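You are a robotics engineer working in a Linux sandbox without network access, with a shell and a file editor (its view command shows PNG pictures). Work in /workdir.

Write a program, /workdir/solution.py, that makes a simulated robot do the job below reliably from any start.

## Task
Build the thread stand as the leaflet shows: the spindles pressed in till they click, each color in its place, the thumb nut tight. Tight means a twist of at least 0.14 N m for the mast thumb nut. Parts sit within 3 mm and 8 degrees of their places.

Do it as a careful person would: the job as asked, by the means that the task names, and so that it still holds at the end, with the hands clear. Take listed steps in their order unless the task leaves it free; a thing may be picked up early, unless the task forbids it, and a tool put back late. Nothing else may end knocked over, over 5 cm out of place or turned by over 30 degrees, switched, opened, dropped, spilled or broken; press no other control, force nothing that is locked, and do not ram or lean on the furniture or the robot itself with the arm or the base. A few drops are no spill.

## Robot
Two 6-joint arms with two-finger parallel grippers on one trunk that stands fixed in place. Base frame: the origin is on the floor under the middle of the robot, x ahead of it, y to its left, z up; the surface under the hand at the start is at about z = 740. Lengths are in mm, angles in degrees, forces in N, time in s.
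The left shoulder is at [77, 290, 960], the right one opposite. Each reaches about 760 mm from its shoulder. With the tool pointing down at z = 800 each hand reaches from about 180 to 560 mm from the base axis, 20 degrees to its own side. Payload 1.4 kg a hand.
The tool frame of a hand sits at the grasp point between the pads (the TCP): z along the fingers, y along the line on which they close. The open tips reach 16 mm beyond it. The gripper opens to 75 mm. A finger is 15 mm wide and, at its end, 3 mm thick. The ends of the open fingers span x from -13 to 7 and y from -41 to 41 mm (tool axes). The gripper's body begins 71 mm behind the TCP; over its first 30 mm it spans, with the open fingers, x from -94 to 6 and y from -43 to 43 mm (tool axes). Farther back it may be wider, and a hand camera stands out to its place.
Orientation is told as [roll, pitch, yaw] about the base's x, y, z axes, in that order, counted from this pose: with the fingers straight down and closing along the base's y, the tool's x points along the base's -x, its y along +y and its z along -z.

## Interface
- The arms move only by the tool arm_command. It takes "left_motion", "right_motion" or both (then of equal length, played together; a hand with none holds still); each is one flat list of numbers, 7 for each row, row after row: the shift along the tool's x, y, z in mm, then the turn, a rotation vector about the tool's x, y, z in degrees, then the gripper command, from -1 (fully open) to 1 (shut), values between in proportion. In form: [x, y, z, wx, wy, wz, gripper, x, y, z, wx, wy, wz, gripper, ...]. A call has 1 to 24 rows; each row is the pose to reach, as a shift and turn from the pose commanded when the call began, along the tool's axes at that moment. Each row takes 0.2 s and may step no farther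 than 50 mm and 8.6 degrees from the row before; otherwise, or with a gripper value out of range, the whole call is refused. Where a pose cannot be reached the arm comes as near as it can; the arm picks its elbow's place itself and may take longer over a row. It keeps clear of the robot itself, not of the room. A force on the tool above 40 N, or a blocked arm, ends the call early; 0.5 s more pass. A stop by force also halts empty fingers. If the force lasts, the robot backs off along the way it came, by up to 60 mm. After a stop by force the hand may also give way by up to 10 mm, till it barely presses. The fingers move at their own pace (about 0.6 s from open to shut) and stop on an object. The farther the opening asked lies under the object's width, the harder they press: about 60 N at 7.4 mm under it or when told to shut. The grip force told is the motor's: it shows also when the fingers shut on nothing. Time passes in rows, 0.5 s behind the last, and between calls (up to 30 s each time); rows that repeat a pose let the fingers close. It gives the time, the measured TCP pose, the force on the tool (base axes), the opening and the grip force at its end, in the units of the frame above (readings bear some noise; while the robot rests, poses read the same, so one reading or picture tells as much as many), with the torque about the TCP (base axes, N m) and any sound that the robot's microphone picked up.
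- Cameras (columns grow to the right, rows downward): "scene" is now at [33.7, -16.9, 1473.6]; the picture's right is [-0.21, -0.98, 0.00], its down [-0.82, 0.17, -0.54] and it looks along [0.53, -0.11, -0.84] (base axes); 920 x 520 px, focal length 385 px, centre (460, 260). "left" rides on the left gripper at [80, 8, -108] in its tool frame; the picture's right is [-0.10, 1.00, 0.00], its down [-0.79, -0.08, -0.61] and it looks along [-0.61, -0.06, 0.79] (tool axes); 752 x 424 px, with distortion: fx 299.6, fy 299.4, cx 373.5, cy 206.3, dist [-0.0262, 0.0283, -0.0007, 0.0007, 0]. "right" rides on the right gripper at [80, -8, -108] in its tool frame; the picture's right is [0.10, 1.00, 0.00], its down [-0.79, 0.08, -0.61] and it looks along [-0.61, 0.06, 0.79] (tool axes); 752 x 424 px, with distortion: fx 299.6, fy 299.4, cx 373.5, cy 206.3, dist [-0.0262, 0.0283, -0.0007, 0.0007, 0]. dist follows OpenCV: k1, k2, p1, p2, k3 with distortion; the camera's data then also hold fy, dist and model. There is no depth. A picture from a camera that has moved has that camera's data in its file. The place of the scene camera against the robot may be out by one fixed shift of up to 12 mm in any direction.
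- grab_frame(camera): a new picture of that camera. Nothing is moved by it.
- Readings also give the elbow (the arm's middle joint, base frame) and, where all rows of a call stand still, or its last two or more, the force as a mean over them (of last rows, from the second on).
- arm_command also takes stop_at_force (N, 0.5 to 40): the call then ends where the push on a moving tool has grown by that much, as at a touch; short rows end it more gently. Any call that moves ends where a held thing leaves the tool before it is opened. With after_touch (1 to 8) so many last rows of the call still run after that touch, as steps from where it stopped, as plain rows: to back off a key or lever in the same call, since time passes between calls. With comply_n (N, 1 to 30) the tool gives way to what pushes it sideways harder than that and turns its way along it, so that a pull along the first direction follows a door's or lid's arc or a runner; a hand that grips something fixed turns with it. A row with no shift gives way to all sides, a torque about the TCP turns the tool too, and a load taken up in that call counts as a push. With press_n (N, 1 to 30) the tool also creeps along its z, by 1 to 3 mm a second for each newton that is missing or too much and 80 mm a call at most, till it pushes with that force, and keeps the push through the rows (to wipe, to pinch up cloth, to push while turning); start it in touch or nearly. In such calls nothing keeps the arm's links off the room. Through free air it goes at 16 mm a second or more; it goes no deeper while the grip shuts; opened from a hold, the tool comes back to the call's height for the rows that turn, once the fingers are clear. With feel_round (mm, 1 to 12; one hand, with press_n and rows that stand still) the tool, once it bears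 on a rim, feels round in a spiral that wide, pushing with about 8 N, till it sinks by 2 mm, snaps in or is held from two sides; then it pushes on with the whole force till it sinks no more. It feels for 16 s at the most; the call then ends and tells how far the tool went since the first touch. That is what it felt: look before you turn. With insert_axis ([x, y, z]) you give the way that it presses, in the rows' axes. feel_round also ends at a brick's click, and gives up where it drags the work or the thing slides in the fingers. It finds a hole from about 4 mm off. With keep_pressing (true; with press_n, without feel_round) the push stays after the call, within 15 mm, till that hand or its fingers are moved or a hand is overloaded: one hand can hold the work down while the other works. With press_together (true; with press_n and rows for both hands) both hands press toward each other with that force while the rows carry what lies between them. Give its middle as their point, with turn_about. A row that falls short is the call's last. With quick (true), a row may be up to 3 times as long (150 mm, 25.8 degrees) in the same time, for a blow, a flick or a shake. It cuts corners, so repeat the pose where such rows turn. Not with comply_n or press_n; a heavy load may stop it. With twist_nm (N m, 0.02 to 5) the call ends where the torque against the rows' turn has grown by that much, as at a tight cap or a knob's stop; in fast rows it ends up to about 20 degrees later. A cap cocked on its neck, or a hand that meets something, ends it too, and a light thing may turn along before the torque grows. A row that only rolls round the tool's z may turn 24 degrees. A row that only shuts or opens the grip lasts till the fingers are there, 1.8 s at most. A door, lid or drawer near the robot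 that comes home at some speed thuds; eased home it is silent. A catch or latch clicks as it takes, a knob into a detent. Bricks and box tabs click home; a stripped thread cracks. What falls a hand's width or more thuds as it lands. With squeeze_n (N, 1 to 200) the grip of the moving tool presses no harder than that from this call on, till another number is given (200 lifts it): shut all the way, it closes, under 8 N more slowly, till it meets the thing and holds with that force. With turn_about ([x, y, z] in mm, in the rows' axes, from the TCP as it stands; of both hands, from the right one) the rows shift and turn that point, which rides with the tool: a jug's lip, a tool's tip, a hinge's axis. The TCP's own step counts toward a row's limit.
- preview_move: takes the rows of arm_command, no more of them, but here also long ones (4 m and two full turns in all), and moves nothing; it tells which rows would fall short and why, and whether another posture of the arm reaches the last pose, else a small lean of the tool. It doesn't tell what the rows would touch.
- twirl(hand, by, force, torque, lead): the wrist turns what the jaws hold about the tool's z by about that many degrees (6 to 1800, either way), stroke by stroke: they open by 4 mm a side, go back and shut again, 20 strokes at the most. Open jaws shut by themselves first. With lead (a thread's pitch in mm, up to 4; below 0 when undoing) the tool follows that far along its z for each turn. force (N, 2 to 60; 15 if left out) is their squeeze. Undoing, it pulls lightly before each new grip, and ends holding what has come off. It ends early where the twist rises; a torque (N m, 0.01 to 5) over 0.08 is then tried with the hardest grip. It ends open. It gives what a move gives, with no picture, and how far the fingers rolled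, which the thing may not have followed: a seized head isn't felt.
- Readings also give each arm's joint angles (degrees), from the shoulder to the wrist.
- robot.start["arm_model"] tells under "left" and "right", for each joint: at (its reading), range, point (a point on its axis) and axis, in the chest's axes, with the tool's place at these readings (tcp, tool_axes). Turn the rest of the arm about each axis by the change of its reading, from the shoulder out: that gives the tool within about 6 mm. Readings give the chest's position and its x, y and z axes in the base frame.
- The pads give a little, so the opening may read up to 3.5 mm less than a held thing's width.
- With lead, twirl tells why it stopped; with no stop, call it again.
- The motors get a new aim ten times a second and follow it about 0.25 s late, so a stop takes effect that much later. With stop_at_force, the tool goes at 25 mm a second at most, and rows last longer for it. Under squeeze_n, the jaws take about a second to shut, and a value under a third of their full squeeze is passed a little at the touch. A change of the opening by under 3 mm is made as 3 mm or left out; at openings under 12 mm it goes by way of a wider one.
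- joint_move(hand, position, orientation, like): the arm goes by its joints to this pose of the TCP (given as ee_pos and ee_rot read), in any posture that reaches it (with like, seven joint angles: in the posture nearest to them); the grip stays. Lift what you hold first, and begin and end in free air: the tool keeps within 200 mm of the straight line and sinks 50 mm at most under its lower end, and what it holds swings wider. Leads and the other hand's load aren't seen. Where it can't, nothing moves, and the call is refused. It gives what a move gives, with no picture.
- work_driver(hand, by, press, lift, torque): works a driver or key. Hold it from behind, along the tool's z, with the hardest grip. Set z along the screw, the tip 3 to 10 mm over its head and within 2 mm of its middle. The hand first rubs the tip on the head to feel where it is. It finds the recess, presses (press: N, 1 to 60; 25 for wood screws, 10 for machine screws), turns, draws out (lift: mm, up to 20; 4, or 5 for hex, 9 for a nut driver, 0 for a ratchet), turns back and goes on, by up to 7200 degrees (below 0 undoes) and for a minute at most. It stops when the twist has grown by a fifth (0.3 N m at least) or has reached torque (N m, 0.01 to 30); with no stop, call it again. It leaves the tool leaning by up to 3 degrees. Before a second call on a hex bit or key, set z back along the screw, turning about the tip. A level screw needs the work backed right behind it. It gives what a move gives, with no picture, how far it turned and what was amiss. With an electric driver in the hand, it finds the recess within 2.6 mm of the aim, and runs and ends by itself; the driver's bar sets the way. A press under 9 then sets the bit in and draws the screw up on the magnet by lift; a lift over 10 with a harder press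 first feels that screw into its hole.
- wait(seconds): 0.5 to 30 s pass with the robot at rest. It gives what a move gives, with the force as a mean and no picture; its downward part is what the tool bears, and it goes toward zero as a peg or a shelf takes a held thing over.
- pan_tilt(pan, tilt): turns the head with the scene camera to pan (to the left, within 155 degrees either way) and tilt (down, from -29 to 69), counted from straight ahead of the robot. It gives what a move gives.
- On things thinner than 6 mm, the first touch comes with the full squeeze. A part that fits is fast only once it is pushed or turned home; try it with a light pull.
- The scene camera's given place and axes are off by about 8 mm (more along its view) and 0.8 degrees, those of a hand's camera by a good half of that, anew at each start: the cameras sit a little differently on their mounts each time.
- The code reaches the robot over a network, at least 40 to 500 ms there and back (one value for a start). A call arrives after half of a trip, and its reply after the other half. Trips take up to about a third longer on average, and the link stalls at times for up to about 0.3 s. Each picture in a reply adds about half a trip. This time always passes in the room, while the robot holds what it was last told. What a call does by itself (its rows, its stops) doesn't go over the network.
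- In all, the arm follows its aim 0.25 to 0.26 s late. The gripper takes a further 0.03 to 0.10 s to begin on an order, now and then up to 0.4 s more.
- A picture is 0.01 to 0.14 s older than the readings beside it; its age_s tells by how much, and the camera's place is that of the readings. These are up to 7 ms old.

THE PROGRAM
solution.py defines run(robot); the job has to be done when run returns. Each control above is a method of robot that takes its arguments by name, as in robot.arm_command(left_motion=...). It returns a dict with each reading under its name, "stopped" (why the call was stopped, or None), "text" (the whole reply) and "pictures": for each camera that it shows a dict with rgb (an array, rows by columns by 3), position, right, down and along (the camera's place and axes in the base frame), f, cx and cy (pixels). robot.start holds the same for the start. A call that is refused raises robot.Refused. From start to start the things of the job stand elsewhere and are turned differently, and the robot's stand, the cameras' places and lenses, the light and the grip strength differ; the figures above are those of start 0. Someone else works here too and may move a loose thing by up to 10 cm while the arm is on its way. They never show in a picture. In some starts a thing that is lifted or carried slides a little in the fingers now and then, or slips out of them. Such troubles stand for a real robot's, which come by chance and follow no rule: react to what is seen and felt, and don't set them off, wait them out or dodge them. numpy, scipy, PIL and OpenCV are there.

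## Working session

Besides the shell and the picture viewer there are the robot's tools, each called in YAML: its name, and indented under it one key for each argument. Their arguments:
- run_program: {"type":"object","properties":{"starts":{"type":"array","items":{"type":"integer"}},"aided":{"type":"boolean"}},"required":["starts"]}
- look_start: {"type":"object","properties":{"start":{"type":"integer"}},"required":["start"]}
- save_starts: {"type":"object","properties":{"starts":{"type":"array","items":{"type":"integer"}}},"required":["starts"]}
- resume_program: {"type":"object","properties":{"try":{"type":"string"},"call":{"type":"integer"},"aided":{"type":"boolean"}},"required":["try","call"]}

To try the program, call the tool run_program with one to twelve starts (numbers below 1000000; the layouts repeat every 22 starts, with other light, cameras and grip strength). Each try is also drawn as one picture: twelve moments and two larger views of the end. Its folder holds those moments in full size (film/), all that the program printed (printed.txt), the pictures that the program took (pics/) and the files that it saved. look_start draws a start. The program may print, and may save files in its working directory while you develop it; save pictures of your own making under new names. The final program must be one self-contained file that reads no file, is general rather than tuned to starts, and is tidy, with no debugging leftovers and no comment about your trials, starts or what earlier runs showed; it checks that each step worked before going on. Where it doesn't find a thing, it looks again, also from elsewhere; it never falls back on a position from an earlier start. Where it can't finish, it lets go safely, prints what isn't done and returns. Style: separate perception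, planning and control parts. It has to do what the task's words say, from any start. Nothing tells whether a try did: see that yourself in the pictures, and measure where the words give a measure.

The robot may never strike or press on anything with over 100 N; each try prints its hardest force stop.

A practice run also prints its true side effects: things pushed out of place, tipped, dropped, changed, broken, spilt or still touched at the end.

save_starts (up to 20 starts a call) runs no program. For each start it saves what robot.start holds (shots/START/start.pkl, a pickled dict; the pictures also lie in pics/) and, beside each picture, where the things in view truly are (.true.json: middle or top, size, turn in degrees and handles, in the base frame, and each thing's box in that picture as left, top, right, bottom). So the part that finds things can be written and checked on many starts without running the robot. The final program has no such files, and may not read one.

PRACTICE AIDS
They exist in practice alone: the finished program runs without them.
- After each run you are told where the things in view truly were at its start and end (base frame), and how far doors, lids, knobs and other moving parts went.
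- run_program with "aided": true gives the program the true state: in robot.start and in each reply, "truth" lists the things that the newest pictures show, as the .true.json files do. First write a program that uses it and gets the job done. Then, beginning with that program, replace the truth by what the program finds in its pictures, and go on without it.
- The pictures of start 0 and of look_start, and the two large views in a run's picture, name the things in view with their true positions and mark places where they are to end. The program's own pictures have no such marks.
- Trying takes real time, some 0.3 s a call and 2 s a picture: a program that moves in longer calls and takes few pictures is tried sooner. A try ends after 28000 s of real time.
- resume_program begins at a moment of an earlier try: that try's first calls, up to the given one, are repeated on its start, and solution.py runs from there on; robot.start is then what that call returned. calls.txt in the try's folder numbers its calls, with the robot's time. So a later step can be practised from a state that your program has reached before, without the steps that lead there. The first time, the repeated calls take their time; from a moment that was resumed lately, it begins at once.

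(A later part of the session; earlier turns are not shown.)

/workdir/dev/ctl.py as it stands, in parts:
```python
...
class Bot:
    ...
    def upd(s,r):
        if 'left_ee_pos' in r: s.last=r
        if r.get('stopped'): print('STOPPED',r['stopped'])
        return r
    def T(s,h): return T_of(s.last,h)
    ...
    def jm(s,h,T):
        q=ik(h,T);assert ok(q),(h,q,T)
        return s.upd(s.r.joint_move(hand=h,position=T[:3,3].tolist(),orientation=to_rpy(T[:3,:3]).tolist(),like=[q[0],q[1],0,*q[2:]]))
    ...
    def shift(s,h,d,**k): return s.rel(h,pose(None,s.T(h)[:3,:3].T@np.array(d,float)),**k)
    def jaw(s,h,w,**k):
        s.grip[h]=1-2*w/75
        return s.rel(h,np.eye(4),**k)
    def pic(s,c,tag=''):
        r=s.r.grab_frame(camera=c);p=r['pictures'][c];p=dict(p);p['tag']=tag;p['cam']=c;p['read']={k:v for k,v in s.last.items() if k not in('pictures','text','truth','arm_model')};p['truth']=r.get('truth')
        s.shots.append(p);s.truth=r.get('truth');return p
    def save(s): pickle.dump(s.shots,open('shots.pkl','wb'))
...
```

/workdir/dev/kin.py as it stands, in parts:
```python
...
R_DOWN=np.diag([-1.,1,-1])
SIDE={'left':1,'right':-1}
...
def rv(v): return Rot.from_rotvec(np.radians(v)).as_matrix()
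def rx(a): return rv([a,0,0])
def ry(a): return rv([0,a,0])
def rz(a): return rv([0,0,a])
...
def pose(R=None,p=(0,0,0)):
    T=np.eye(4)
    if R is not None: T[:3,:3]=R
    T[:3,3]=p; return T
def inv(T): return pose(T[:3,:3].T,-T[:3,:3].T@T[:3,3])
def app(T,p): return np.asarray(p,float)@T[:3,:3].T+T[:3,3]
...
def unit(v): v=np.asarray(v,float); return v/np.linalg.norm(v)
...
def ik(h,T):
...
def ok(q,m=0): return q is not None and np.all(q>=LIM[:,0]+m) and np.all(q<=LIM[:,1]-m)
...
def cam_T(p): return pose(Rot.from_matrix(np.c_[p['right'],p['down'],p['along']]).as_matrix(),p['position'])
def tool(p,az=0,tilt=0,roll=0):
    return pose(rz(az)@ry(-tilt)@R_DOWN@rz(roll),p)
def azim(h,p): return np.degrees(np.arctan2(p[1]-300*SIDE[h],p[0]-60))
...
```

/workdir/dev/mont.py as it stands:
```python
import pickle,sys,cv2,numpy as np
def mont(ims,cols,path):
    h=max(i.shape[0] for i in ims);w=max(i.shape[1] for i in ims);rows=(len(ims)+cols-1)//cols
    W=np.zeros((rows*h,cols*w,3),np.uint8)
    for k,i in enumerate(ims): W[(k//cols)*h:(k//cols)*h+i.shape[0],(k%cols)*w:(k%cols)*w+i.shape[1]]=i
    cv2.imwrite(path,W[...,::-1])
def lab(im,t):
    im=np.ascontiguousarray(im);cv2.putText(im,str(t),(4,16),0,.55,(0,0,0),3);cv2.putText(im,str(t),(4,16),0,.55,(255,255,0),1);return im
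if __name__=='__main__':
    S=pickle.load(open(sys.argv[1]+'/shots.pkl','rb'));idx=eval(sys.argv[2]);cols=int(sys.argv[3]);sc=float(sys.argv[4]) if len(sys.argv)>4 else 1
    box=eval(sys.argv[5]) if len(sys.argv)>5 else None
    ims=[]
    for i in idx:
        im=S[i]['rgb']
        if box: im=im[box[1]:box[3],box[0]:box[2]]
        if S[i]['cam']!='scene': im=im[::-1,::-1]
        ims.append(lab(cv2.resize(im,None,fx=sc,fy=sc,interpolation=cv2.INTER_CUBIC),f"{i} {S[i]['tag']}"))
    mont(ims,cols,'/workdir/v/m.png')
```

View /workdir/v/m.png

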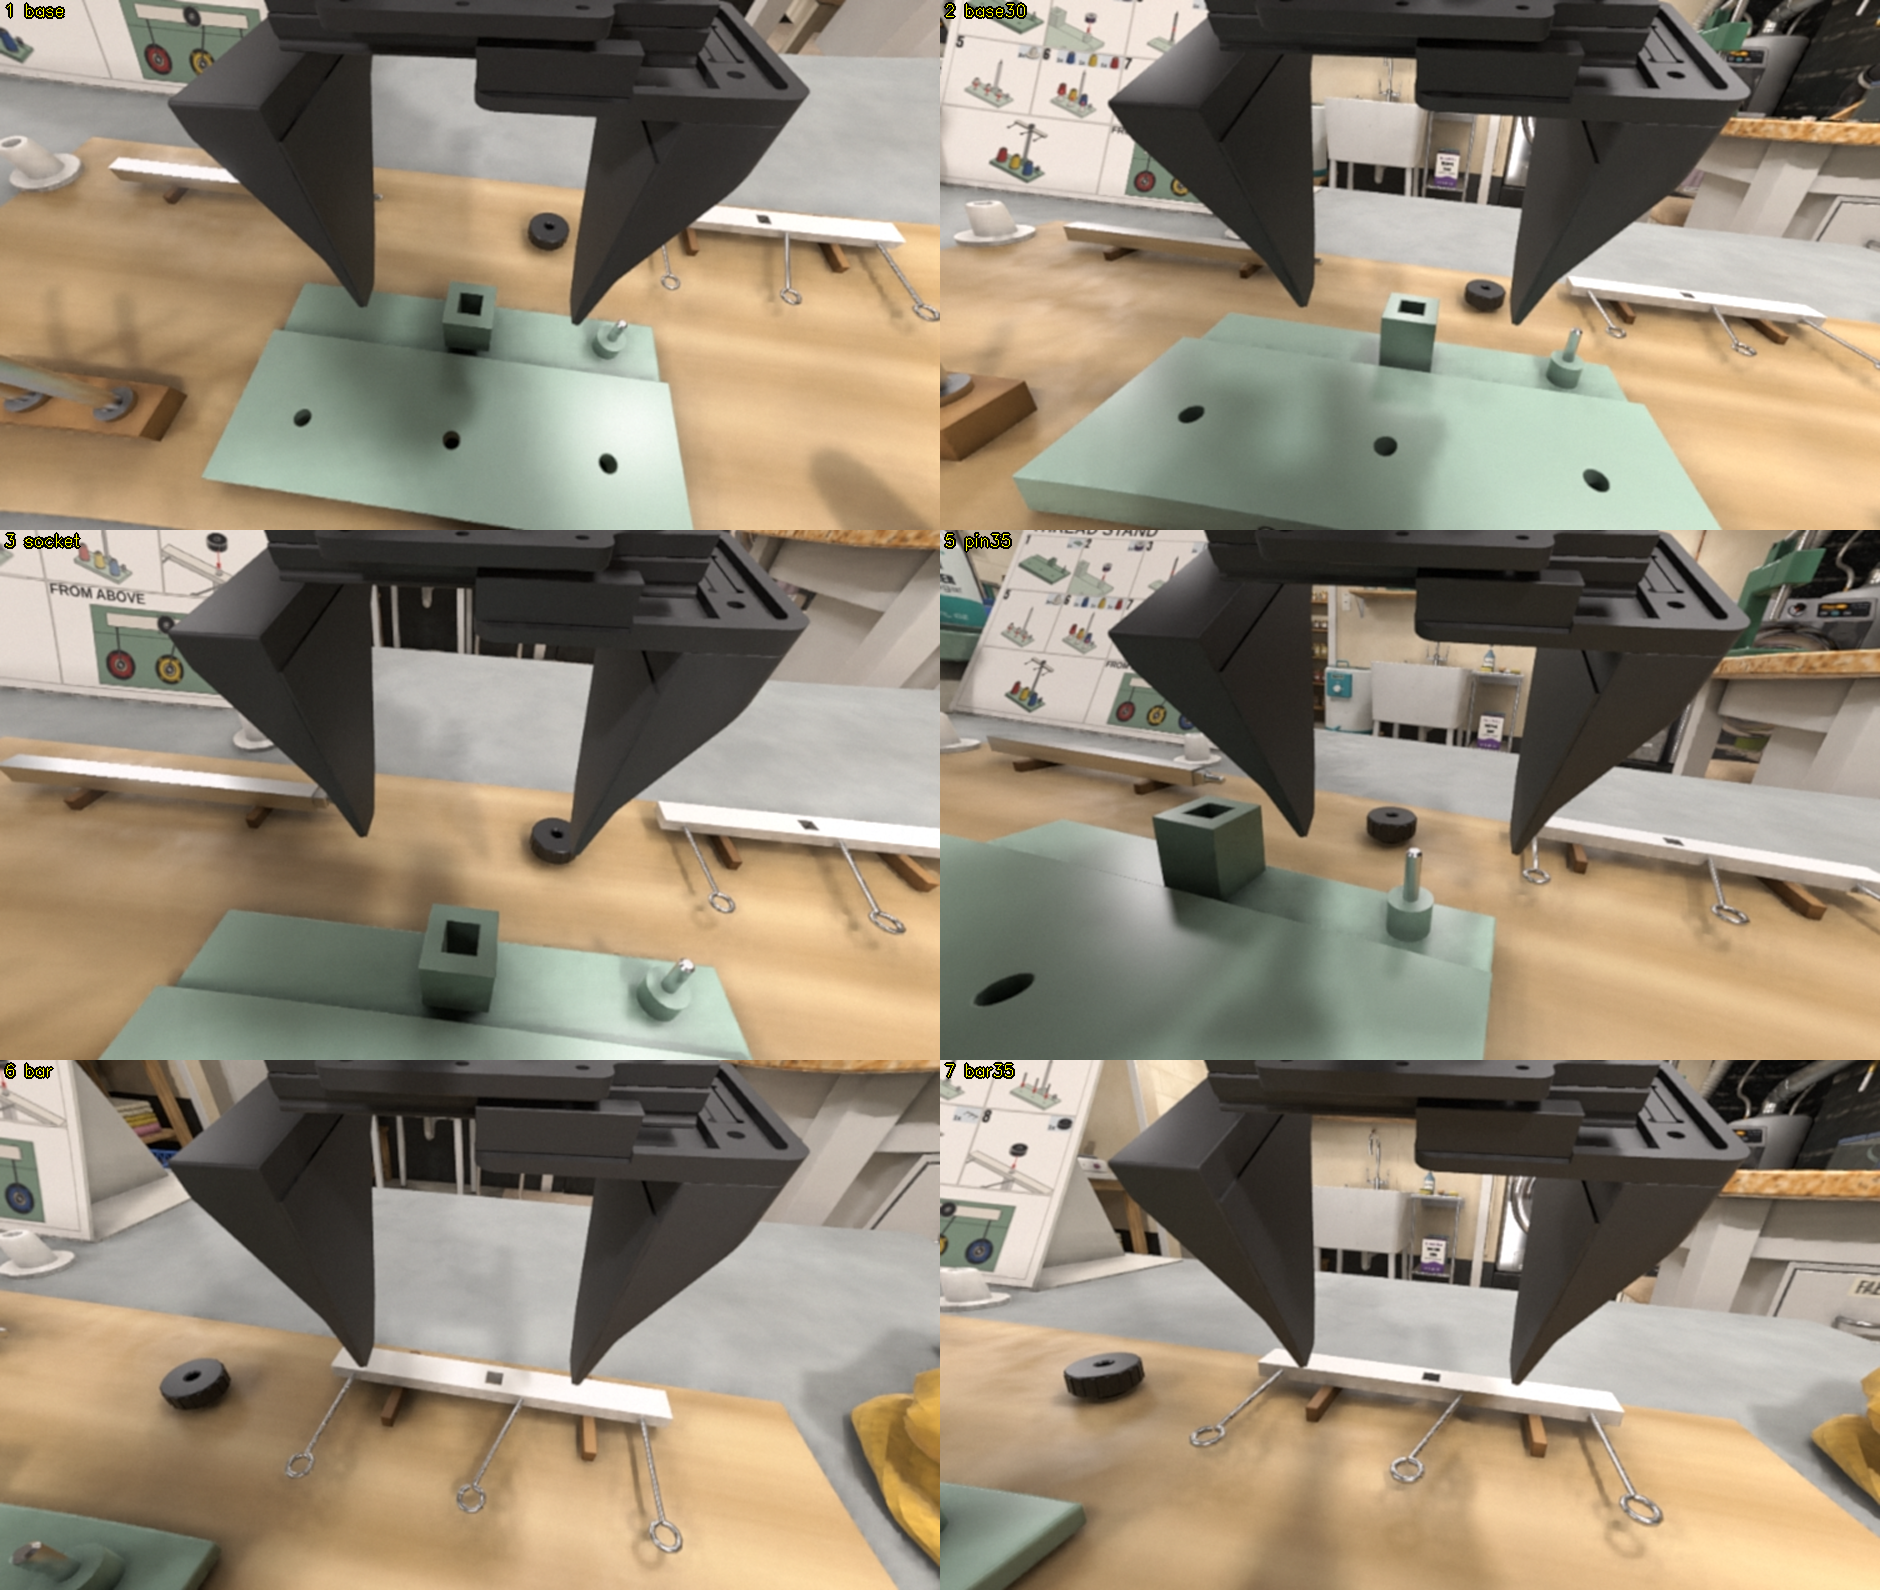

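```bash
cd /workdir; python3 dev/mont.py runs/005_start20 "[8,9,10,11,12,13,14,15,17]" 3 1.6 "(180,0,570,270)"
```

```text
(no output)
```

View /workdir/v/m.png

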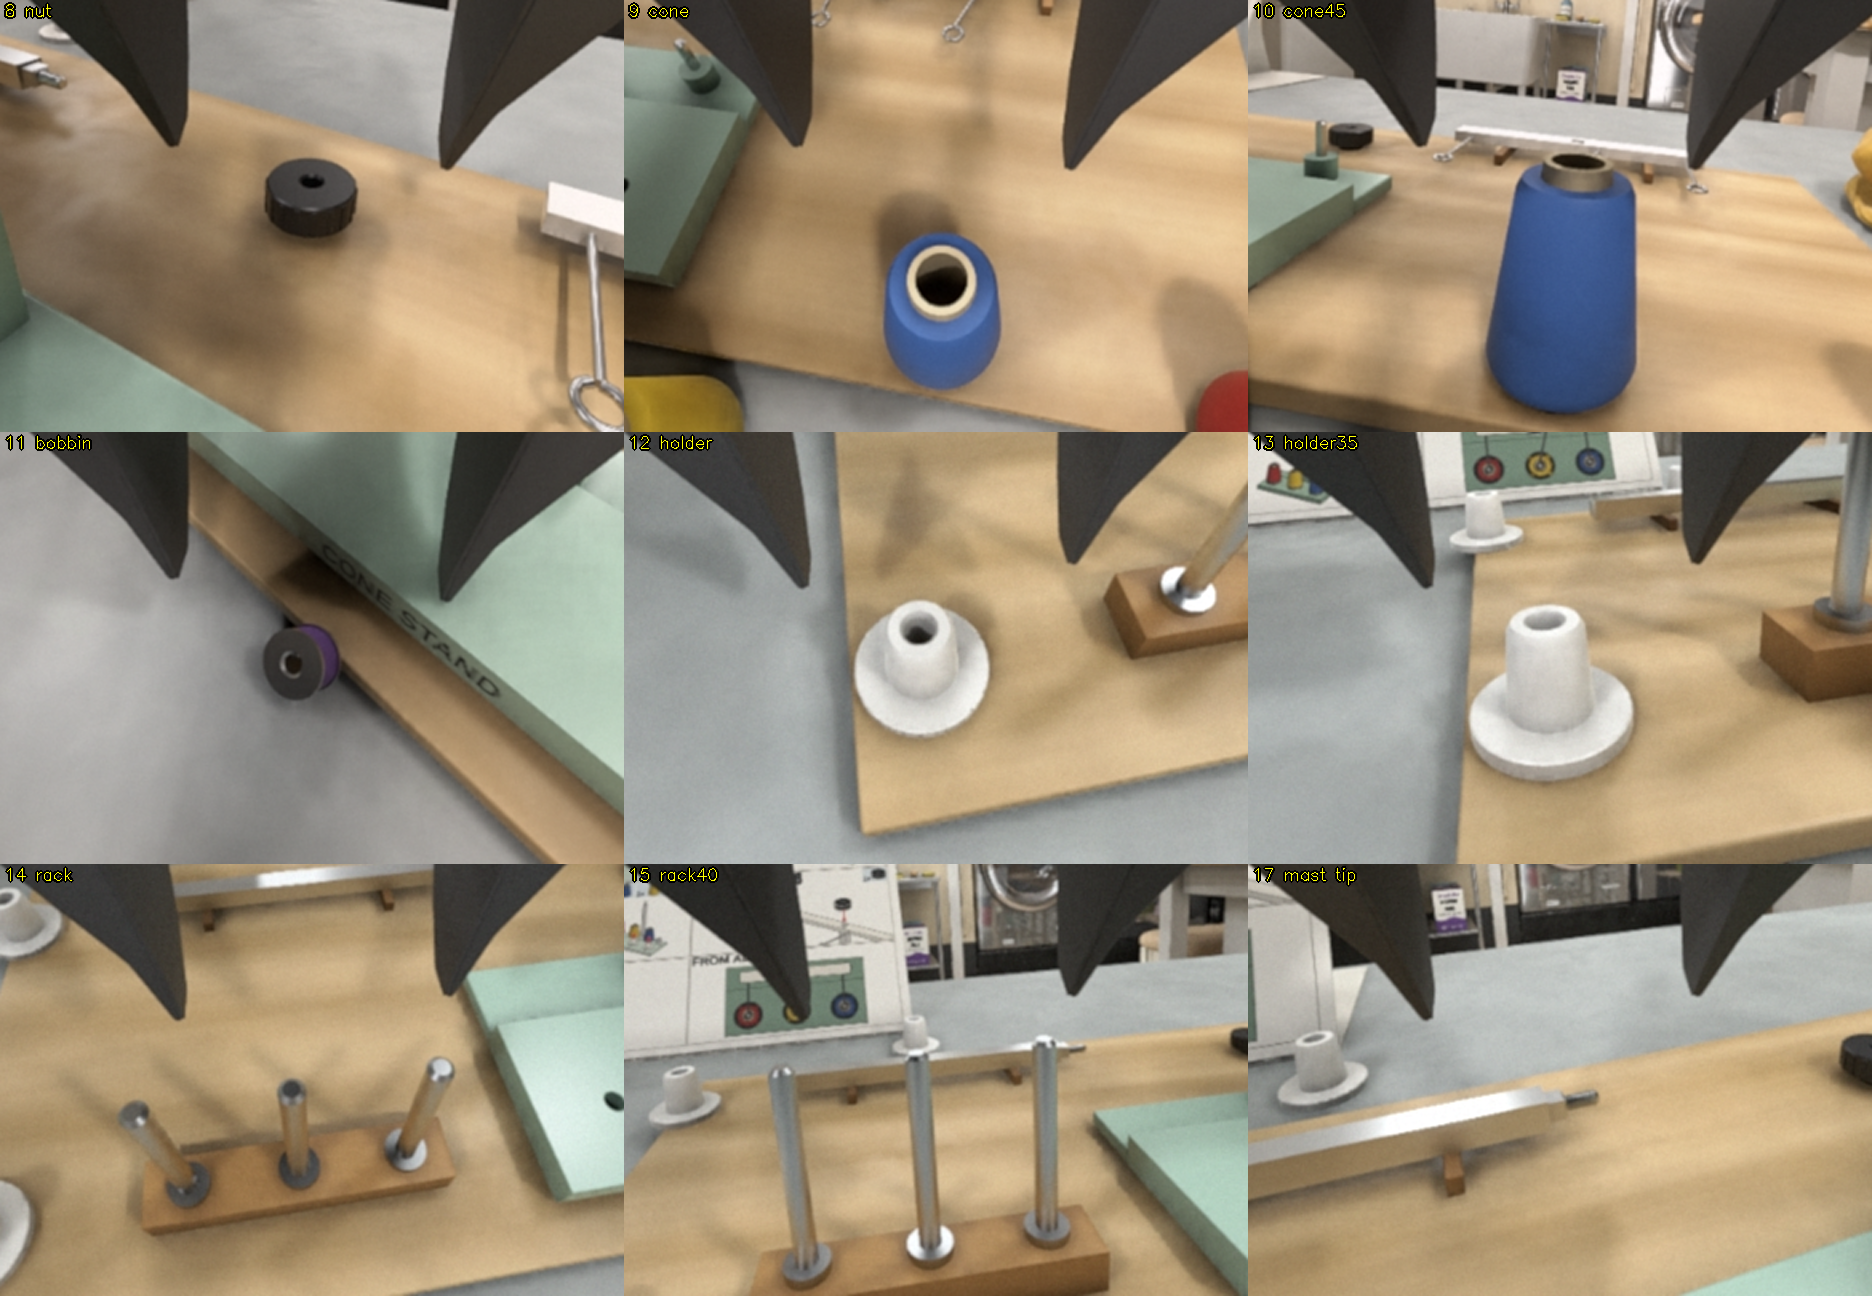

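```bash
cd /workdir/dev; cat > vis.py <<'E'
import numpy as np,cv2
from kin import *
def project(pic,Pc):
    Pc=np.asarray(Pc,float);z=np.maximum(Pc[...,2],1e-3);x=Pc[...,0]/z;y=Pc[...,1]/z
    if 'dist' in pic:
        k1,k2,p1,p2,k3=pic['dist'];r2=np.minimum(x*x+y*y,4);g=1+r2*(k1+r2*(k2+r2*k3))
        x,y=x*g+2*p1*x*y+p2*(r2+2*x*x),y*g+p1*(r2+2*y*y)+2*p2*x*y
    return np.stack([pic['cx']+pic['f']*x,pic['cy']+pic.get('fy',pic['f'])*y],-1)
def rays(pic,uv):
    uv=np.asarray(uv,float);x0=(uv[...,0]-pic['cx'])/pic['f'];y0=(uv[...,1]-pic['cy'])/pic.get('fy',pic['f']);x,y=x0,y0
    if 'dist' in pic:
        k1,k2,p1,p2,k3=pic['dist']
        for _ in range(6):
            r2=x*x+y*y;g=1+r2*(k1+r2*(k2+r2*k3));x,y=(x0-2*p1*x*y-p2*(r2+2*x*x))/g,(y0-p1*(r2+2*y*y)-2*p2*x*y)/g
    return np.stack([x,y,np.ones_like(x)],-1)
def delta(v): return pose(rv(v[3:6]),v[:3])
E
cat > ba0.py <<'E'
import pickle
from vis import *
from scipy.optimize import least_squares
S=pickle.load(open('../runs/005_start20/shots.pkl','rb'))
def px(u,v,ox,oy): return (751.5-(u-ox+.5)/1.25,423.5-(v-oy+.5)/1.25)
names='zf xs zr hx hy sx sw px py pz'.split();g0=[765,20,757,-22,70,38,12,38,-82,782]
def pts(g):
    zf,xs,zr,hx,hy,sx,sw,px_,py,pz=g
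    return dict(nl=(-56.5,110,zf),nlb=(-56.5,110,751),fl=(xs,110,zf),fr=(xs,-110,zf),h0=(hx,hy,zf),h1=(hx,0,zf),h2=(hx,-hy,zf),rl=(56.5,110,zr),rr=(56.5,-110,zr),
      s0=(sx+sw,sw,791),s1=(sx+sw,-sw,791),s2=(sx-sw,-sw,791),s3=(sx-sw,sw,791),pin=(px_,py,pz))
O={1:((0,0),dict(nl=(203,476),fl=(273,331),fr=(668,383),h0=(302,417),h1=(451,440),h2=(608,464),rl=(308,284),rr=(652,326),s0=(449,283),s1=(496,287),s2=(494,322),s3=(443,319),pin=(622,324))),
2:((940,0),dict(nl=(1013,476),nlb=(1025,510),fl=(1185,337),fr=(1646,404),h0=(1191,413),h1=(1385,446),h2=(1596,480),rl=(1229,313),rr=(1609,365),s0=(1391,293),s1=(1439,297),s2=(1437,324),s3=(1381,319),pin=(1577,330))),
3:((0,530),dict(rl=(229,910),rr=(714,968),s0=(433,905),s1=(499,911),s2=(496,974),s3=(419,967),pin=(687,964),fl=(159,987))),
5:((940,530),dict(rl=(1061,820),rr=(1494,917),fr=(1491,971),h2=(1004,990),pin=(1415,850),s0=(1196,797),s1=(1262,805),s2=(1222,828),s3=(1153,817)))}
def res(x):
    P=pts(x[:10]);r=[]
    for k,(i,(o,d)) in enumerate(O.items()):
        C=cam_T(S[i])@delta(x[10+6*k:16+6*k])
        for n,uv in d.items(): r+=list(project(S[i],app(inv(C),np.array(P[n])+[454.5,-70,0]))-px(*uv,*o))
    return np.array(r)
s=least_squares(res,np.r_[g0,np.zeros(24)]);print(dict(zip(names,s.x[:10].round(1).tolist())),s.fun.std());print(s.x[10:].reshape(-1,6))
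E
python3 ba0.py
```

```text
{'zf': 774.0, 'xs': 18.8, 'zr': 773.6, 'hx': -29.3, 'hy': 72.1, 'sx': 47.5, 'sw': 13.3, 'px': 44.9, 'py': -84.8, 'pz': 791.1} 4.672665193277902
[[ -6.75 -26.04  -8.5   -6.55   0.27  -1.77]
 [-11.67  -6.62   4.17  -1.67   0.74  -2.41]
 [ -8.66   8.92   1.66   1.59   0.86  -2.59]
 [-26.47 -45.93  35.03 -21.8    7.48  -6.39]]
```

```bash
cd /workdir/dev; cat >> ba0.py <<'E'
k=0
for i,(o,d) in O.items():
    print(i,{n:tuple(s.fun[k+2*j:k+2*j+2].round(0).tolist()) for j,n in enumerate(d)});k+=2*len(d)
E
python3 ba0.py | tail -4
```

```text
1 {'nl': (5.0, 3.0), 'fl': (-5.0, -2.0), 'fr': (2.0, 1.0), 'h0': (-3.0, -5.0), 'h1': (0.0, -4.0), 'h2': (3.0, -2.0), 'rl': (0.0, -2.0), 'rr': (1.0, -0.0), 's0': (-4.0, 3.0), 's1': (-1.0, 2.0), 's2': (1.0, 2.0), 's3': (-2.0, 4.0), 'pin': (1.0, 4.0)}
2 {'nl': (3.0, 9.0), 'nlb': (-3.0, -7.0), 'fl': (-0.0, -1.0), 'fr': (2.0, 2.0), 'h0': (-1.0, -3.0), 'h1': (1.0, -1.0), 'h2': (2.0, -0.0), 'rl': (0.0, 5.0), 'rr': (-2.0, 7.0), 's0': (-1.0, -3.0), 's1': (-0.0, -4.0), 's2': (0.0, -1.0), 's3': (-2.0, 1.0), 'pin': (-1.0, -2.0)}
3 {'rl': (3.0, 2.0), 'rr': (-3.0, -1.0), 's0': (-2.0, 2.0), 's1': (1.0, 1.0), 's2': (2.0, 2.0), 's3': (-2.0, 3.0), 'pin': (3.0, -3.0), 'fl': (-2.0, -5.0)}
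5 {'rl': (-0.0, -1.0), 'rr': (-11.0, -7.0), 'fr': (9.0, 7.0), 'h2': (-3.0, -3.0), 'pin': (-2.0, 2.0), 's0': (-14.0, -11.0), 's1': (-0.0, -11.0), 's2': (17.0, 13.0), 's3': (4.0, 11.0)}
```

```bash
cd /workdir/dev; python3 - <<'E'
s=open('ba0.py').read()
s=s.replace("px py pz'","px py pz wr wf xr'").replace("-82,782]","-82,782,105,110,56]").replace("py,pz=g","py,pz,wr,wf,xr=g").replace("(56.5,110,zr)","(xr,wr,zr)").replace("(56.5,-110,zr)","(xr,-wr,zr)")
s=s.replace("x[:10]","x[:13]").replace("x[10+6*k:16+6*k]","x[13+6*k:19+6*k]").replace("s.x[10:]","s.x[13:]").replace("return np.array(r)","return np.r_[r,x[13:]*np.tile([.03,.03,.03,.1,.1,.1],4),(x[12]-56.5)*.1]")
open('ba0.py','w').write(s)
E
python3 ba0.py
```

```text
{'zf': 773.5, 'xs': 17.4, 'zr': 775.0, 'hx': -28.1, 'hy': 72.9, 'sx': 44.2, 'sw': 12.6, 'px': 42.9, 'py': -82.9, 'pz': 790.0, 'wr': 103.7, 'wf': -3169.2, 'xr': 49.1} 3.7359089335420466
[[ -8.89  -6.5   -1.08  -0.63   0.91  -1.64]
 [-12.88  -2.84   6.64  -0.01   1.16  -2.37]
 [ -9.33  24.1   14.54   9.77   1.28  -2.08]
 [-27.1  -47.03  39.18 -22.56   9.47  -6.08]]
1 {'nl': (2.0, 1.0), 'fl': (-2.0, -0.0), 'fr': (-0.0, -0.0), 'h0': (-3.0, -4.0), 'h1': (0.0, -3.0), 'h2': (3.0, -2.0), 'rl': (0.0, -2.0), 'rr': (3.0, -2.0), 's0': (-3.0, 4.0), 's1': (-0.0, 3.0), 's2': (2.0, 1.0), 's3': (-2.0, 3.0), 'pin': (0.0, 3.0)}
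2 {'nl': (3.0, 7.0), 'nlb': (-4.0, -7.0), 'fl': (2.0, -0.0), 'fr': (-1.0, 0.0), 'h0': (-0.0, -2.0), 'h1': (1.0, -0.0), 'h2': (1.0, -0.0), 'rl': (-2.0, 5.0), 'rr': (1.0, 6.0), 's0': (-1.0, -2.0), 's1': (1.0, -4.0), 's2': (1.0, -1.0), 's3': (-2.0, 1.0), 'pin': (-0.0, -3.0)}
3 {'rl': (3.0, -1.0), 'rr': (-2.0, -2.0), 's0': (-2.0, 3.0), 's1': (1.0, 2.0), 's2': (2.0, 0.0), 's3': (-3.0, 2.0), 'pin': (2.0, -2.0), 'fl': (-2.0, -2.0)}
5 {'rl': (-2.0, -2.0), 'rr': (0.0, -3.0), 'fr': (0.0, 3.0), 'h2': (-2.0, -2.0), 'pin': (-1.0, 1.0), 's0': (-15.0, -11.0), 's1': (1.0, -11.0), 's2': (18.0, 13.0), 's3': (2.0, 11.0)}
```

```bash
cd /workdir/dev; cat > t.py <<'E'
import pickle
from vis import *
from mont import *
S=pickle.load(open('../runs/005_start20/shots.pkl','rb'))
ims=[]
for i in (2,5):
    im=cv2.resize(S[i]['rgb'][::-1,::-1][190:],None,fx=2,fy=2,interpolation=cv2.INTER_CUBIC)
    for x in range(0,752,50): cv2.putText(im,str(x),(2*x,12),0,.4,(255,255,0),1);cv2.line(im,(2*x,0),(2*x,8),(255,255,0))
    for y in range(200,424,25): cv2.putText(im,str(y),(0,2*(y-190)),0,.4,(255,255,0),1);cv2.line(im,(0,2*(y-190)),(40,2*(y-190)),(255,255,0))
    ims.append(im)
mont(ims,1,'../v/m.png')
E
python3 t.py
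```

```text
(no output)
```

View /workdir/v/m.png

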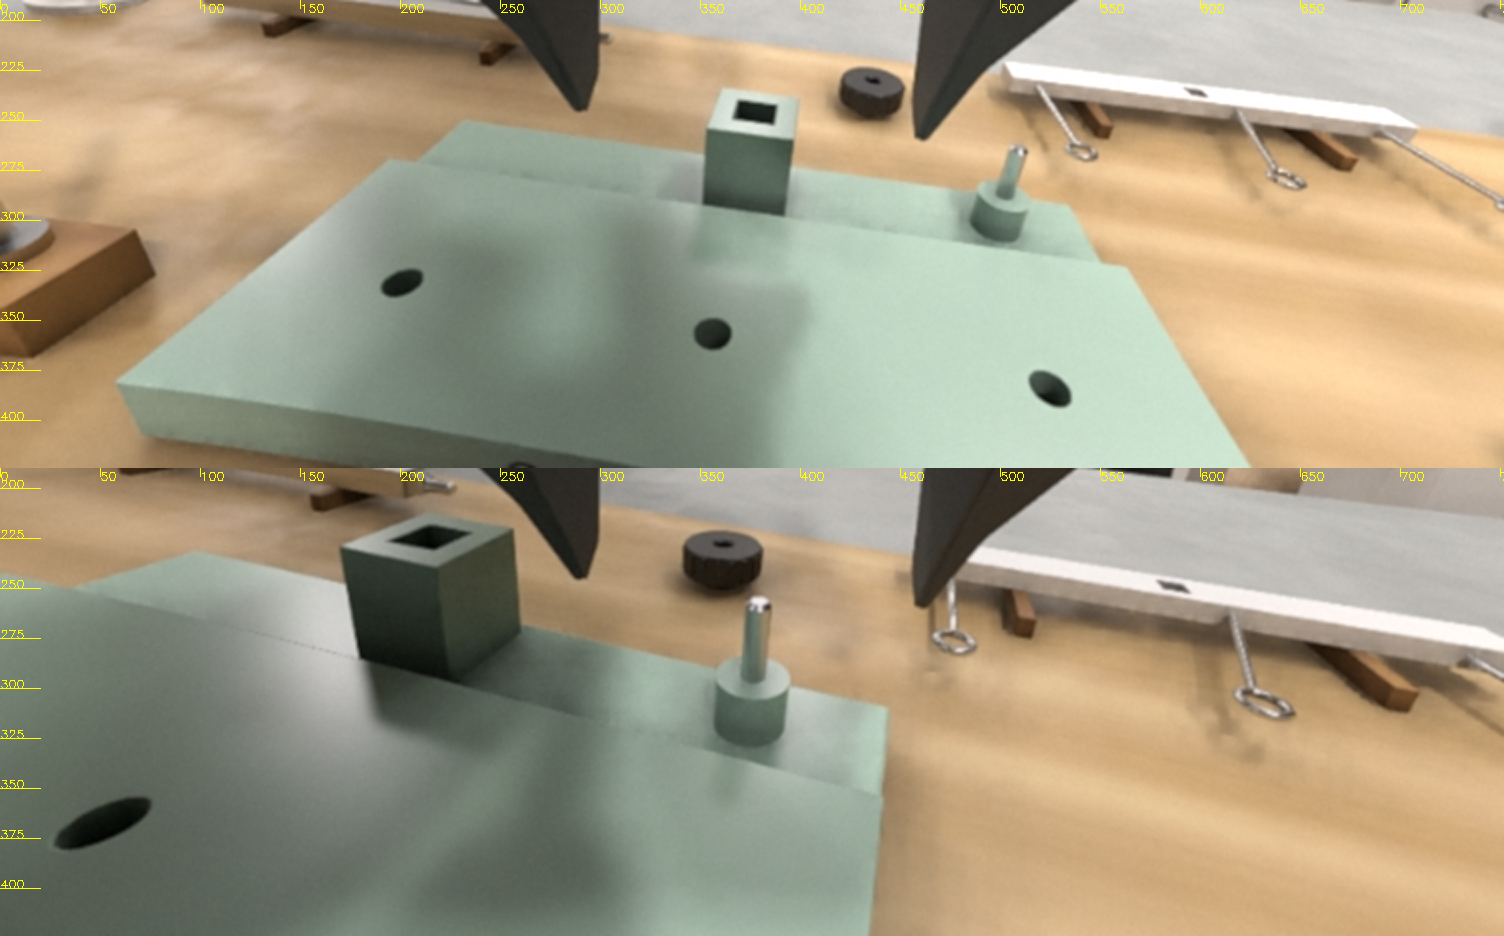

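```bash
cd /workdir/dev; sed -i 's/h2=(1004,990)/h1=(1004,990)/' ba0.py; python3 ba0.py | head -6
```

```text
{'zf': 767.8, 'xs': 18.4, 'zr': 759.6, 'hx': -26.1, 'hy': 74.9, 'sx': 38.7, 'sw': 12.9, 'px': 38.0, 'py': -80.2, 'pz': 791.0, 'wr': 111.0, 'wf': 2801.6, 'xr': 58.5} 1.3305739402178933
[[ -8.38  -9.25   3.28  -0.6    0.79  -1.72]
 [-11.57  -3.61   8.93   1.02   0.88  -2.5 ]
 [ -7.64  -5.12   4.57  -0.48   0.6   -2.31]
 [ -5.58  -2.38   5.21   1.31  -0.36  -2.  ]]
1 {'nl': (2.0, 0.0), 'fl': (-3.0, 0.0), 'fr': (0.0, 0.0), 'h0': (-1.0, -1.0), 'h1': (-0.0, -0.0), 'h2': (-0.0, 0.0), 'rl': (0.0, 1.0), 'rr': (0.0, 0.0), 's0': (-1.0, 2.0), 's1': (-0.0, 1.0), 's2': (2.0, -4.0), 's3': (0.0, -1.0), 'pin': (0.0, 1.0)}
```

```bash
cd /workdir; cat > solution.py <<'E'
import sys;sys.path.insert(0,'/workdir/dev')
from ctl import *
def run(robot):
    b=Bot(robot);rng=np.random.default_rng(int(abs(robot.start['left_ee_pos'][0])*10))
    board=[t for t in b.truth if 'board' in t['name']][0]['centre'];base=np.array([board[0]-53.5,board[1],767])
    b.jm('left',tool([200,480,1000],40));b.jm('right',tool([200,-480,1000],-40))
    b.upd(robot.pan_tilt(pan=0,tilt=55));b.pic('scene')
    for h in('right','left'):
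        s=SIDE[h]
        b.jm(h,tool([250,300*s,900],0,0))
        for w in(75,50,25,0): b.jaw(h,w,hold=3);b.pic(h,f'jaw{w}')
        b.jaw(h,75)
        n=0
        while n<26:
            az=azim(h,base)+rng.uniform(-1,1)*(50 if n%3 else 100);tilt=rng.uniform(-10,50);side=rng.uniform(-1,1)*(10 if n%3 else 30)
            R=rz(az)@rx(side)@ry(-tilt)@R_DOWN
            d=R@rv([0,-rng.uniform(15,22),0]).T@unit([-.61,0,.79])*1
            d=R@np.array([-np.sin(np.radians(37.6-19)),0,np.cos(np.radians(37.6-19))])
            c=base-d*rng.uniform(200,300);T=pose(R,c-R@[81,7*s,-108]);q=ik(h,T)
            if not ok(q,4) or T[2,3]<865 or c[2]<880 or app(T,[-94,0,-71])[2]<880: continue
            try:
                b.jm(h,T)
            except robot.Refused as e: print(e);continue
            b.pic(h,'cal');n+=1
            if n%6==0:
                for k in range(2):
                    b.shift(h,rng.normal(size=3)*[5,5,2]);b.pic(h,'cal')
        b.jm(h,tool([200,480*s,1000],40*s))
    b.jm('right',pose(rz(0)@ry(-20)@R_DOWN,[420,-130,900]));b.jm('left',tool([400,60,930],-90,25));b.pic('left','side');b.pic('scene','side')
    b.jm('left',tool([300,100,880],-80,45));b.pic('left','side');
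    b.save()
E
```

```text
(no output)
```

run_program:
  starts: [20,11,7]
  aided: true

```text
start 20: the program ran to its end; ended at 119 s after 168 calls; force stops 0; side effects: none; picture: runs/006_start20/film.png
truly, at the start (base frame, mm): cone holder middle [683.0, 125.0, 754.0], turned -2.0 degrees; red thread cone middle [382.0, -398.0, 780.0], turned 149.0 degrees; cone holder middle [586.0, 283.0, 765.0], turned 175.0 degrees; yellow thread cone middle [349.0, -203.0, 769.0], turned 85.0 degrees; cone holder middle [420.0, 267.0, 765.0], turned -51.0 degrees; blue thread cone middle [402.0, -287.0, 780.0], turned 139.0 degrees; square mast middle [588.0, 115.0, 765.0], turned 43.0 degrees; guide bar middle [577.0, -270.0, 763.0], turned -90.0 degrees; wound bobbin middle [369.0, -57.0, 751.0], turned -161.0 degrees; spindle middle [423.0, 182.0, 797.0], turned -90.0 degrees; spindle middle [423.0, 140.0, 797.0], turned -90.0 degrees; spindle middle [423.0, 98.0, 797.0], turned -90.0 degrees; mast thumb nut middle [578.0, -115.0, 758.0], turned -90.0 degrees; thread stand base middle [454.0, -70.0, 771.0], turned -90.0 degrees; thread stand parts board middle [508.0, -70.0, 753.0], turned -90.0 degrees
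truly, at the end (base frame, mm): cone holder middle [683.0, 125.0, 754.0], turned -2.0 degrees; red thread cone middle [382.0, -398.0, 780.0], turned 149.0 degrees; cone holder middle [586.0, 283.0, 765.0], turned 175.0 degrees; yellow thread cone middle [349.0, -203.0, 769.0], turned 85.0 degrees; blue thread cone middle [402.0, -287.0, 780.0], turned 139.0 degrees; square mast middle [588.0, 115.0, 765.0], turned 43.0 degrees; guide bar middle [577.0, -270.0, 763.0], turned -90.0 degrees; wound bobbin middle [369.0, -57.0, 751.0], turned -161.0 degrees; spindle middle [423.0, 140.0, 797.0], turned -90.0 degrees; spindle middle [423.0, 98.0, 797.0], turned -90.0 degrees; mast thumb nut middle [578.0, -115.0, 758.0], turned -90.0 degrees; thread stand base middle [454.0, -70.0, 771.0], turned -90.0 degrees; thread stand parts board middle [508.0, -70.0, 753.0], turned -90.0 degrees
truly, parts that move: jar sealer pump slides from 0 (shut) to 40 (open) mm: -0 at the start, -0 to -0 on the way, -0 at the end; jar sealer head slides from 0 (shut) to 36 (open) mm: 0.2 at the start, 0.2 to 0.2 on the way, 0.2 at the end

start 11: the program ran to its end; ended at 127 s after 168 calls; force stops 0; side effects: none; picture: runs/006_start11/film.png
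truly, at the start (base frame, mm): cone holder middle [566.0, 268.0, 765.0], turned 33.0 degrees; red thread cone middle [570.0, -309.0, 780.0], turned 59.0 degrees; cone holder middle [417.0, 263.0, 762.0], turned -17.0 degrees; yellow thread cone middle [507.0, -376.0, 769.0], turned -5.0 degrees; cone holder middle [473.0, 386.0, 765.0], turned 144.0 degrees; blue thread cone middle [474.0, -234.0, 780.0], turned 144.0 degrees; square mast middle [638.0, 214.0, 765.0], turned 44.0 degrees; guide bar middle [627.0, -170.0, 763.0], turned -90.0 degrees; wound bobbin middle [628.0, 55.0, 757.0], turned -90.0 degrees; spindle middle [473.0, 282.0, 797.0], turned -90.0 degrees; spindle middle [473.0, 240.0, 797.0], turned -90.0 degrees; spindle middle [473.0, 198.0, 797.0], turned -90.0 degrees; mast thumb nut middle [396.0, -28.0, 747.0], turned 95.0 degrees; thread stand base middle [505.0, 30.0, 771.0], turned -90.0 degrees; thread stand parts board middle [558.0, 30.0, 753.0], turned -90.0 degrees
truly, at the end (base frame, mm): cone holder middle [566.0, 268.0, 765.0], turned 33.0 degrees; red thread cone middle [570.0, -309.0, 780.0], turned 59.0 degrees; yellow thread cone middle [507.0, -376.0, 769.0], turned -5.0 degrees; cone holder middle [473.0, 386.0, 765.0], turned 144.0 degrees; blue thread cone middle [474.0, -234.0, 780.0], turned 144.0 degrees; square mast middle [638.0, 214.0, 765.0], turned 44.0 degrees; guide bar middle [627.0, -170.0, 763.0], turned -90.0 degrees; wound bobbin middle [628.0, 55.0, 757.0], turned -90.0 degrees; spindle middle [473.0, 198.0, 797.0], turned -90.0 degrees; mast thumb nut middle [396.0, -28.0, 747.0], turned 95.0 degrees; thread stand base middle [505.0, 30.0, 771.0], turned -90.0 degrees; thread stand parts board middle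 [558.0, 30.0, 753.0], turned -90.0 degrees; yellow t-shirt middle [660.0, -456.0, 768.0], its own corners (two of the hem, then the upper outer ends) [[597.0, -438.0, 742.0], [625.0, -525.0, 742.0], [656.0, -552.0, 741.0], [616.0, -374.0, 741.0]], the middle of its top edge [759.0, -477.0, 742.0], 20% lying open
truly, parts that move: jar sealer head slides from 0 (shut) to 36 (open) mm: 0.2 at the start, 0.2 to 0.2 on the way, 0.2 at the end; jar sealer pump slides from 0 (shut) to 40 (open) mm: -0 at the start, -0 to -0 on the way, -0 at the end

start 7: the program crashed; ended at 0 s after 0 calls; force stops 0; side effects: none; picture: runs/006_start7/film.png
truly, at the start (base frame, mm): cone holder middle [496.0, 313.0, 754.0], turned -161.0 degrees; red thread cone middle [581.0, -415.0, 780.0], turned -107.0 degrees; cone holder middle [416.0, 241.0, 761.0], turned 175.0 degrees; yellow thread cone middle [466.0, -218.0, 780.0], turned -86.0 degrees; cone holder middle [590.0, 177.0, 765.0], turned -169.0 degrees; blue thread cone middle [381.0, -207.0, 769.0], turned 165.0 degrees; square mast middle [638.0, 114.0, 765.0], turned 44.0 degrees; guide bar middle [627.0, -270.0, 763.0], turned -90.0 degrees; wound bobbin middle [407.0, 3.0, 746.0], turned -12.0 degrees; spindle middle [473.0, 182.0, 797.0], turned -90.0 degrees; spindle middle [473.0, 140.0, 797.0], turned -90.0 degrees; spindle middle [473.0, 98.0, 797.0], turned -90.0 degrees; mast thumb nut middle [436.0, -340.0, 758.0], turned 118.0 degrees; jar sealer head middle [320.0, 721.0, 1027.0], slid to 0.2 (shut 0.0, open 36.0); thread stand base middle [504.0, -70.0, 771.0], turned -90.0 degrees; jar sealer middle [365.0, 730.0, 970.0], turned 0.0 degrees
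truly, at the end (base frame, mm): cone holder middle [496.0, 313.0, 754.0], turned -161.0 degrees; red thread cone middle [581.0, -415.0, 780.0], turned -107.0 degrees; cone holder middle [416.0, 241.0, 761.0], turned 175.0 degrees; yellow thread cone middle [466.0, -218.0, 780.0], turned -86.0 degrees; cone holder middle [590.0, 177.0, 765.0], turned -169.0 degrees; blue thread cone middle [381.0, -207.0, 769.0], turned 165.0 degrees; square mast middle [638.0, 114.0, 765.0], turned 44.0 degrees; guide bar middle [627.0, -270.0, 763.0], turned -90.0 degrees; wound bobbin middle [407.0, 3.0, 746.0], turned -12.0 degrees; spindle middle [473.0, 182.0, 797.0], turned -90.0 degrees; spindle middle [473.0, 140.0, 797.0], turned -90.0 degrees; spindle middle [473.0, 98.0, 797.0], turned -90.0 degrees; mast thumb nut middle [436.0, -340.0, 758.0], turned 118.0 degrees; jar sealer head middle [320.0, 721.0, 1027.0], slid to 0.2 (shut 0.0, open 36.0); thread stand base middle [504.0, -70.0, 771.0], turned -90.0 degrees; jar sealer middle [365.0, 730.0, 970.0], turned 0.0 degrees
truly, parts that move: jar sealer head slides from 0 (shut) to 36 (open) mm: 0.2 at the start, 0.2 to 0.2 on the way, 0.2 at the end
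Traceback (most recent call last):
  File "solution.py", line 5, in run
    board=[t for t in b.truth if 'board' in t['name']][0]['centre'];base=np.array([board[0]-53.5,board[1],767])
          ~~~~~~~~~~~~~~~~~~~~~~~~~~~~~~~~~~~~~~~~~~~~^^^
IndexError: list index out of range
```

```bash
cd /workdir; ls runs dev; python3 - <<'E'
import pickle,sys
sys.path.insert(0,'dev')
from mont import *
S=pickle.load(open('runs/006_start20/shots.pkl','rb'))
print(len(S),[(i,s['cam'],s['tag']) for i,s in enumerate(S) if s['tag']!='cal'])
idx=[i for i,s in enumerate(S) if s['tag']=='side']
ims=[S[idx[0]]['rgb'][::-1,::-1],S[idx[2]]['rgb'][::-1,::-1],S[idx[1]]['rgb'][0:424,100:852],S[1]['rgb'],S[3]['rgb'],S[4]['rgb']]
mont(ims,2,'v/m.png')
E
```

```text
dev:
__pycache__
ba0.py
ctl.py
kin.py
mont.py
t.py
vis.py

runs:
003_start0
004_start20
005_start20
006_start11
006_start20
006_start7
80 [(0, 'scene', ''), (1, 'right', 'jaw75'), (2, 'right', 'jaw50'), (3, 'right', 'jaw25'), (4, 'right', 'jaw0'), (39, 'left', 'jaw75'), (40, 'left', 'jaw50'), (41, 'left', 'jaw25'), (42, 'left', 'jaw0'), (77, 'left', 'side'), (78, 'scene', 'side'), (79, 'left', 'side')]
```

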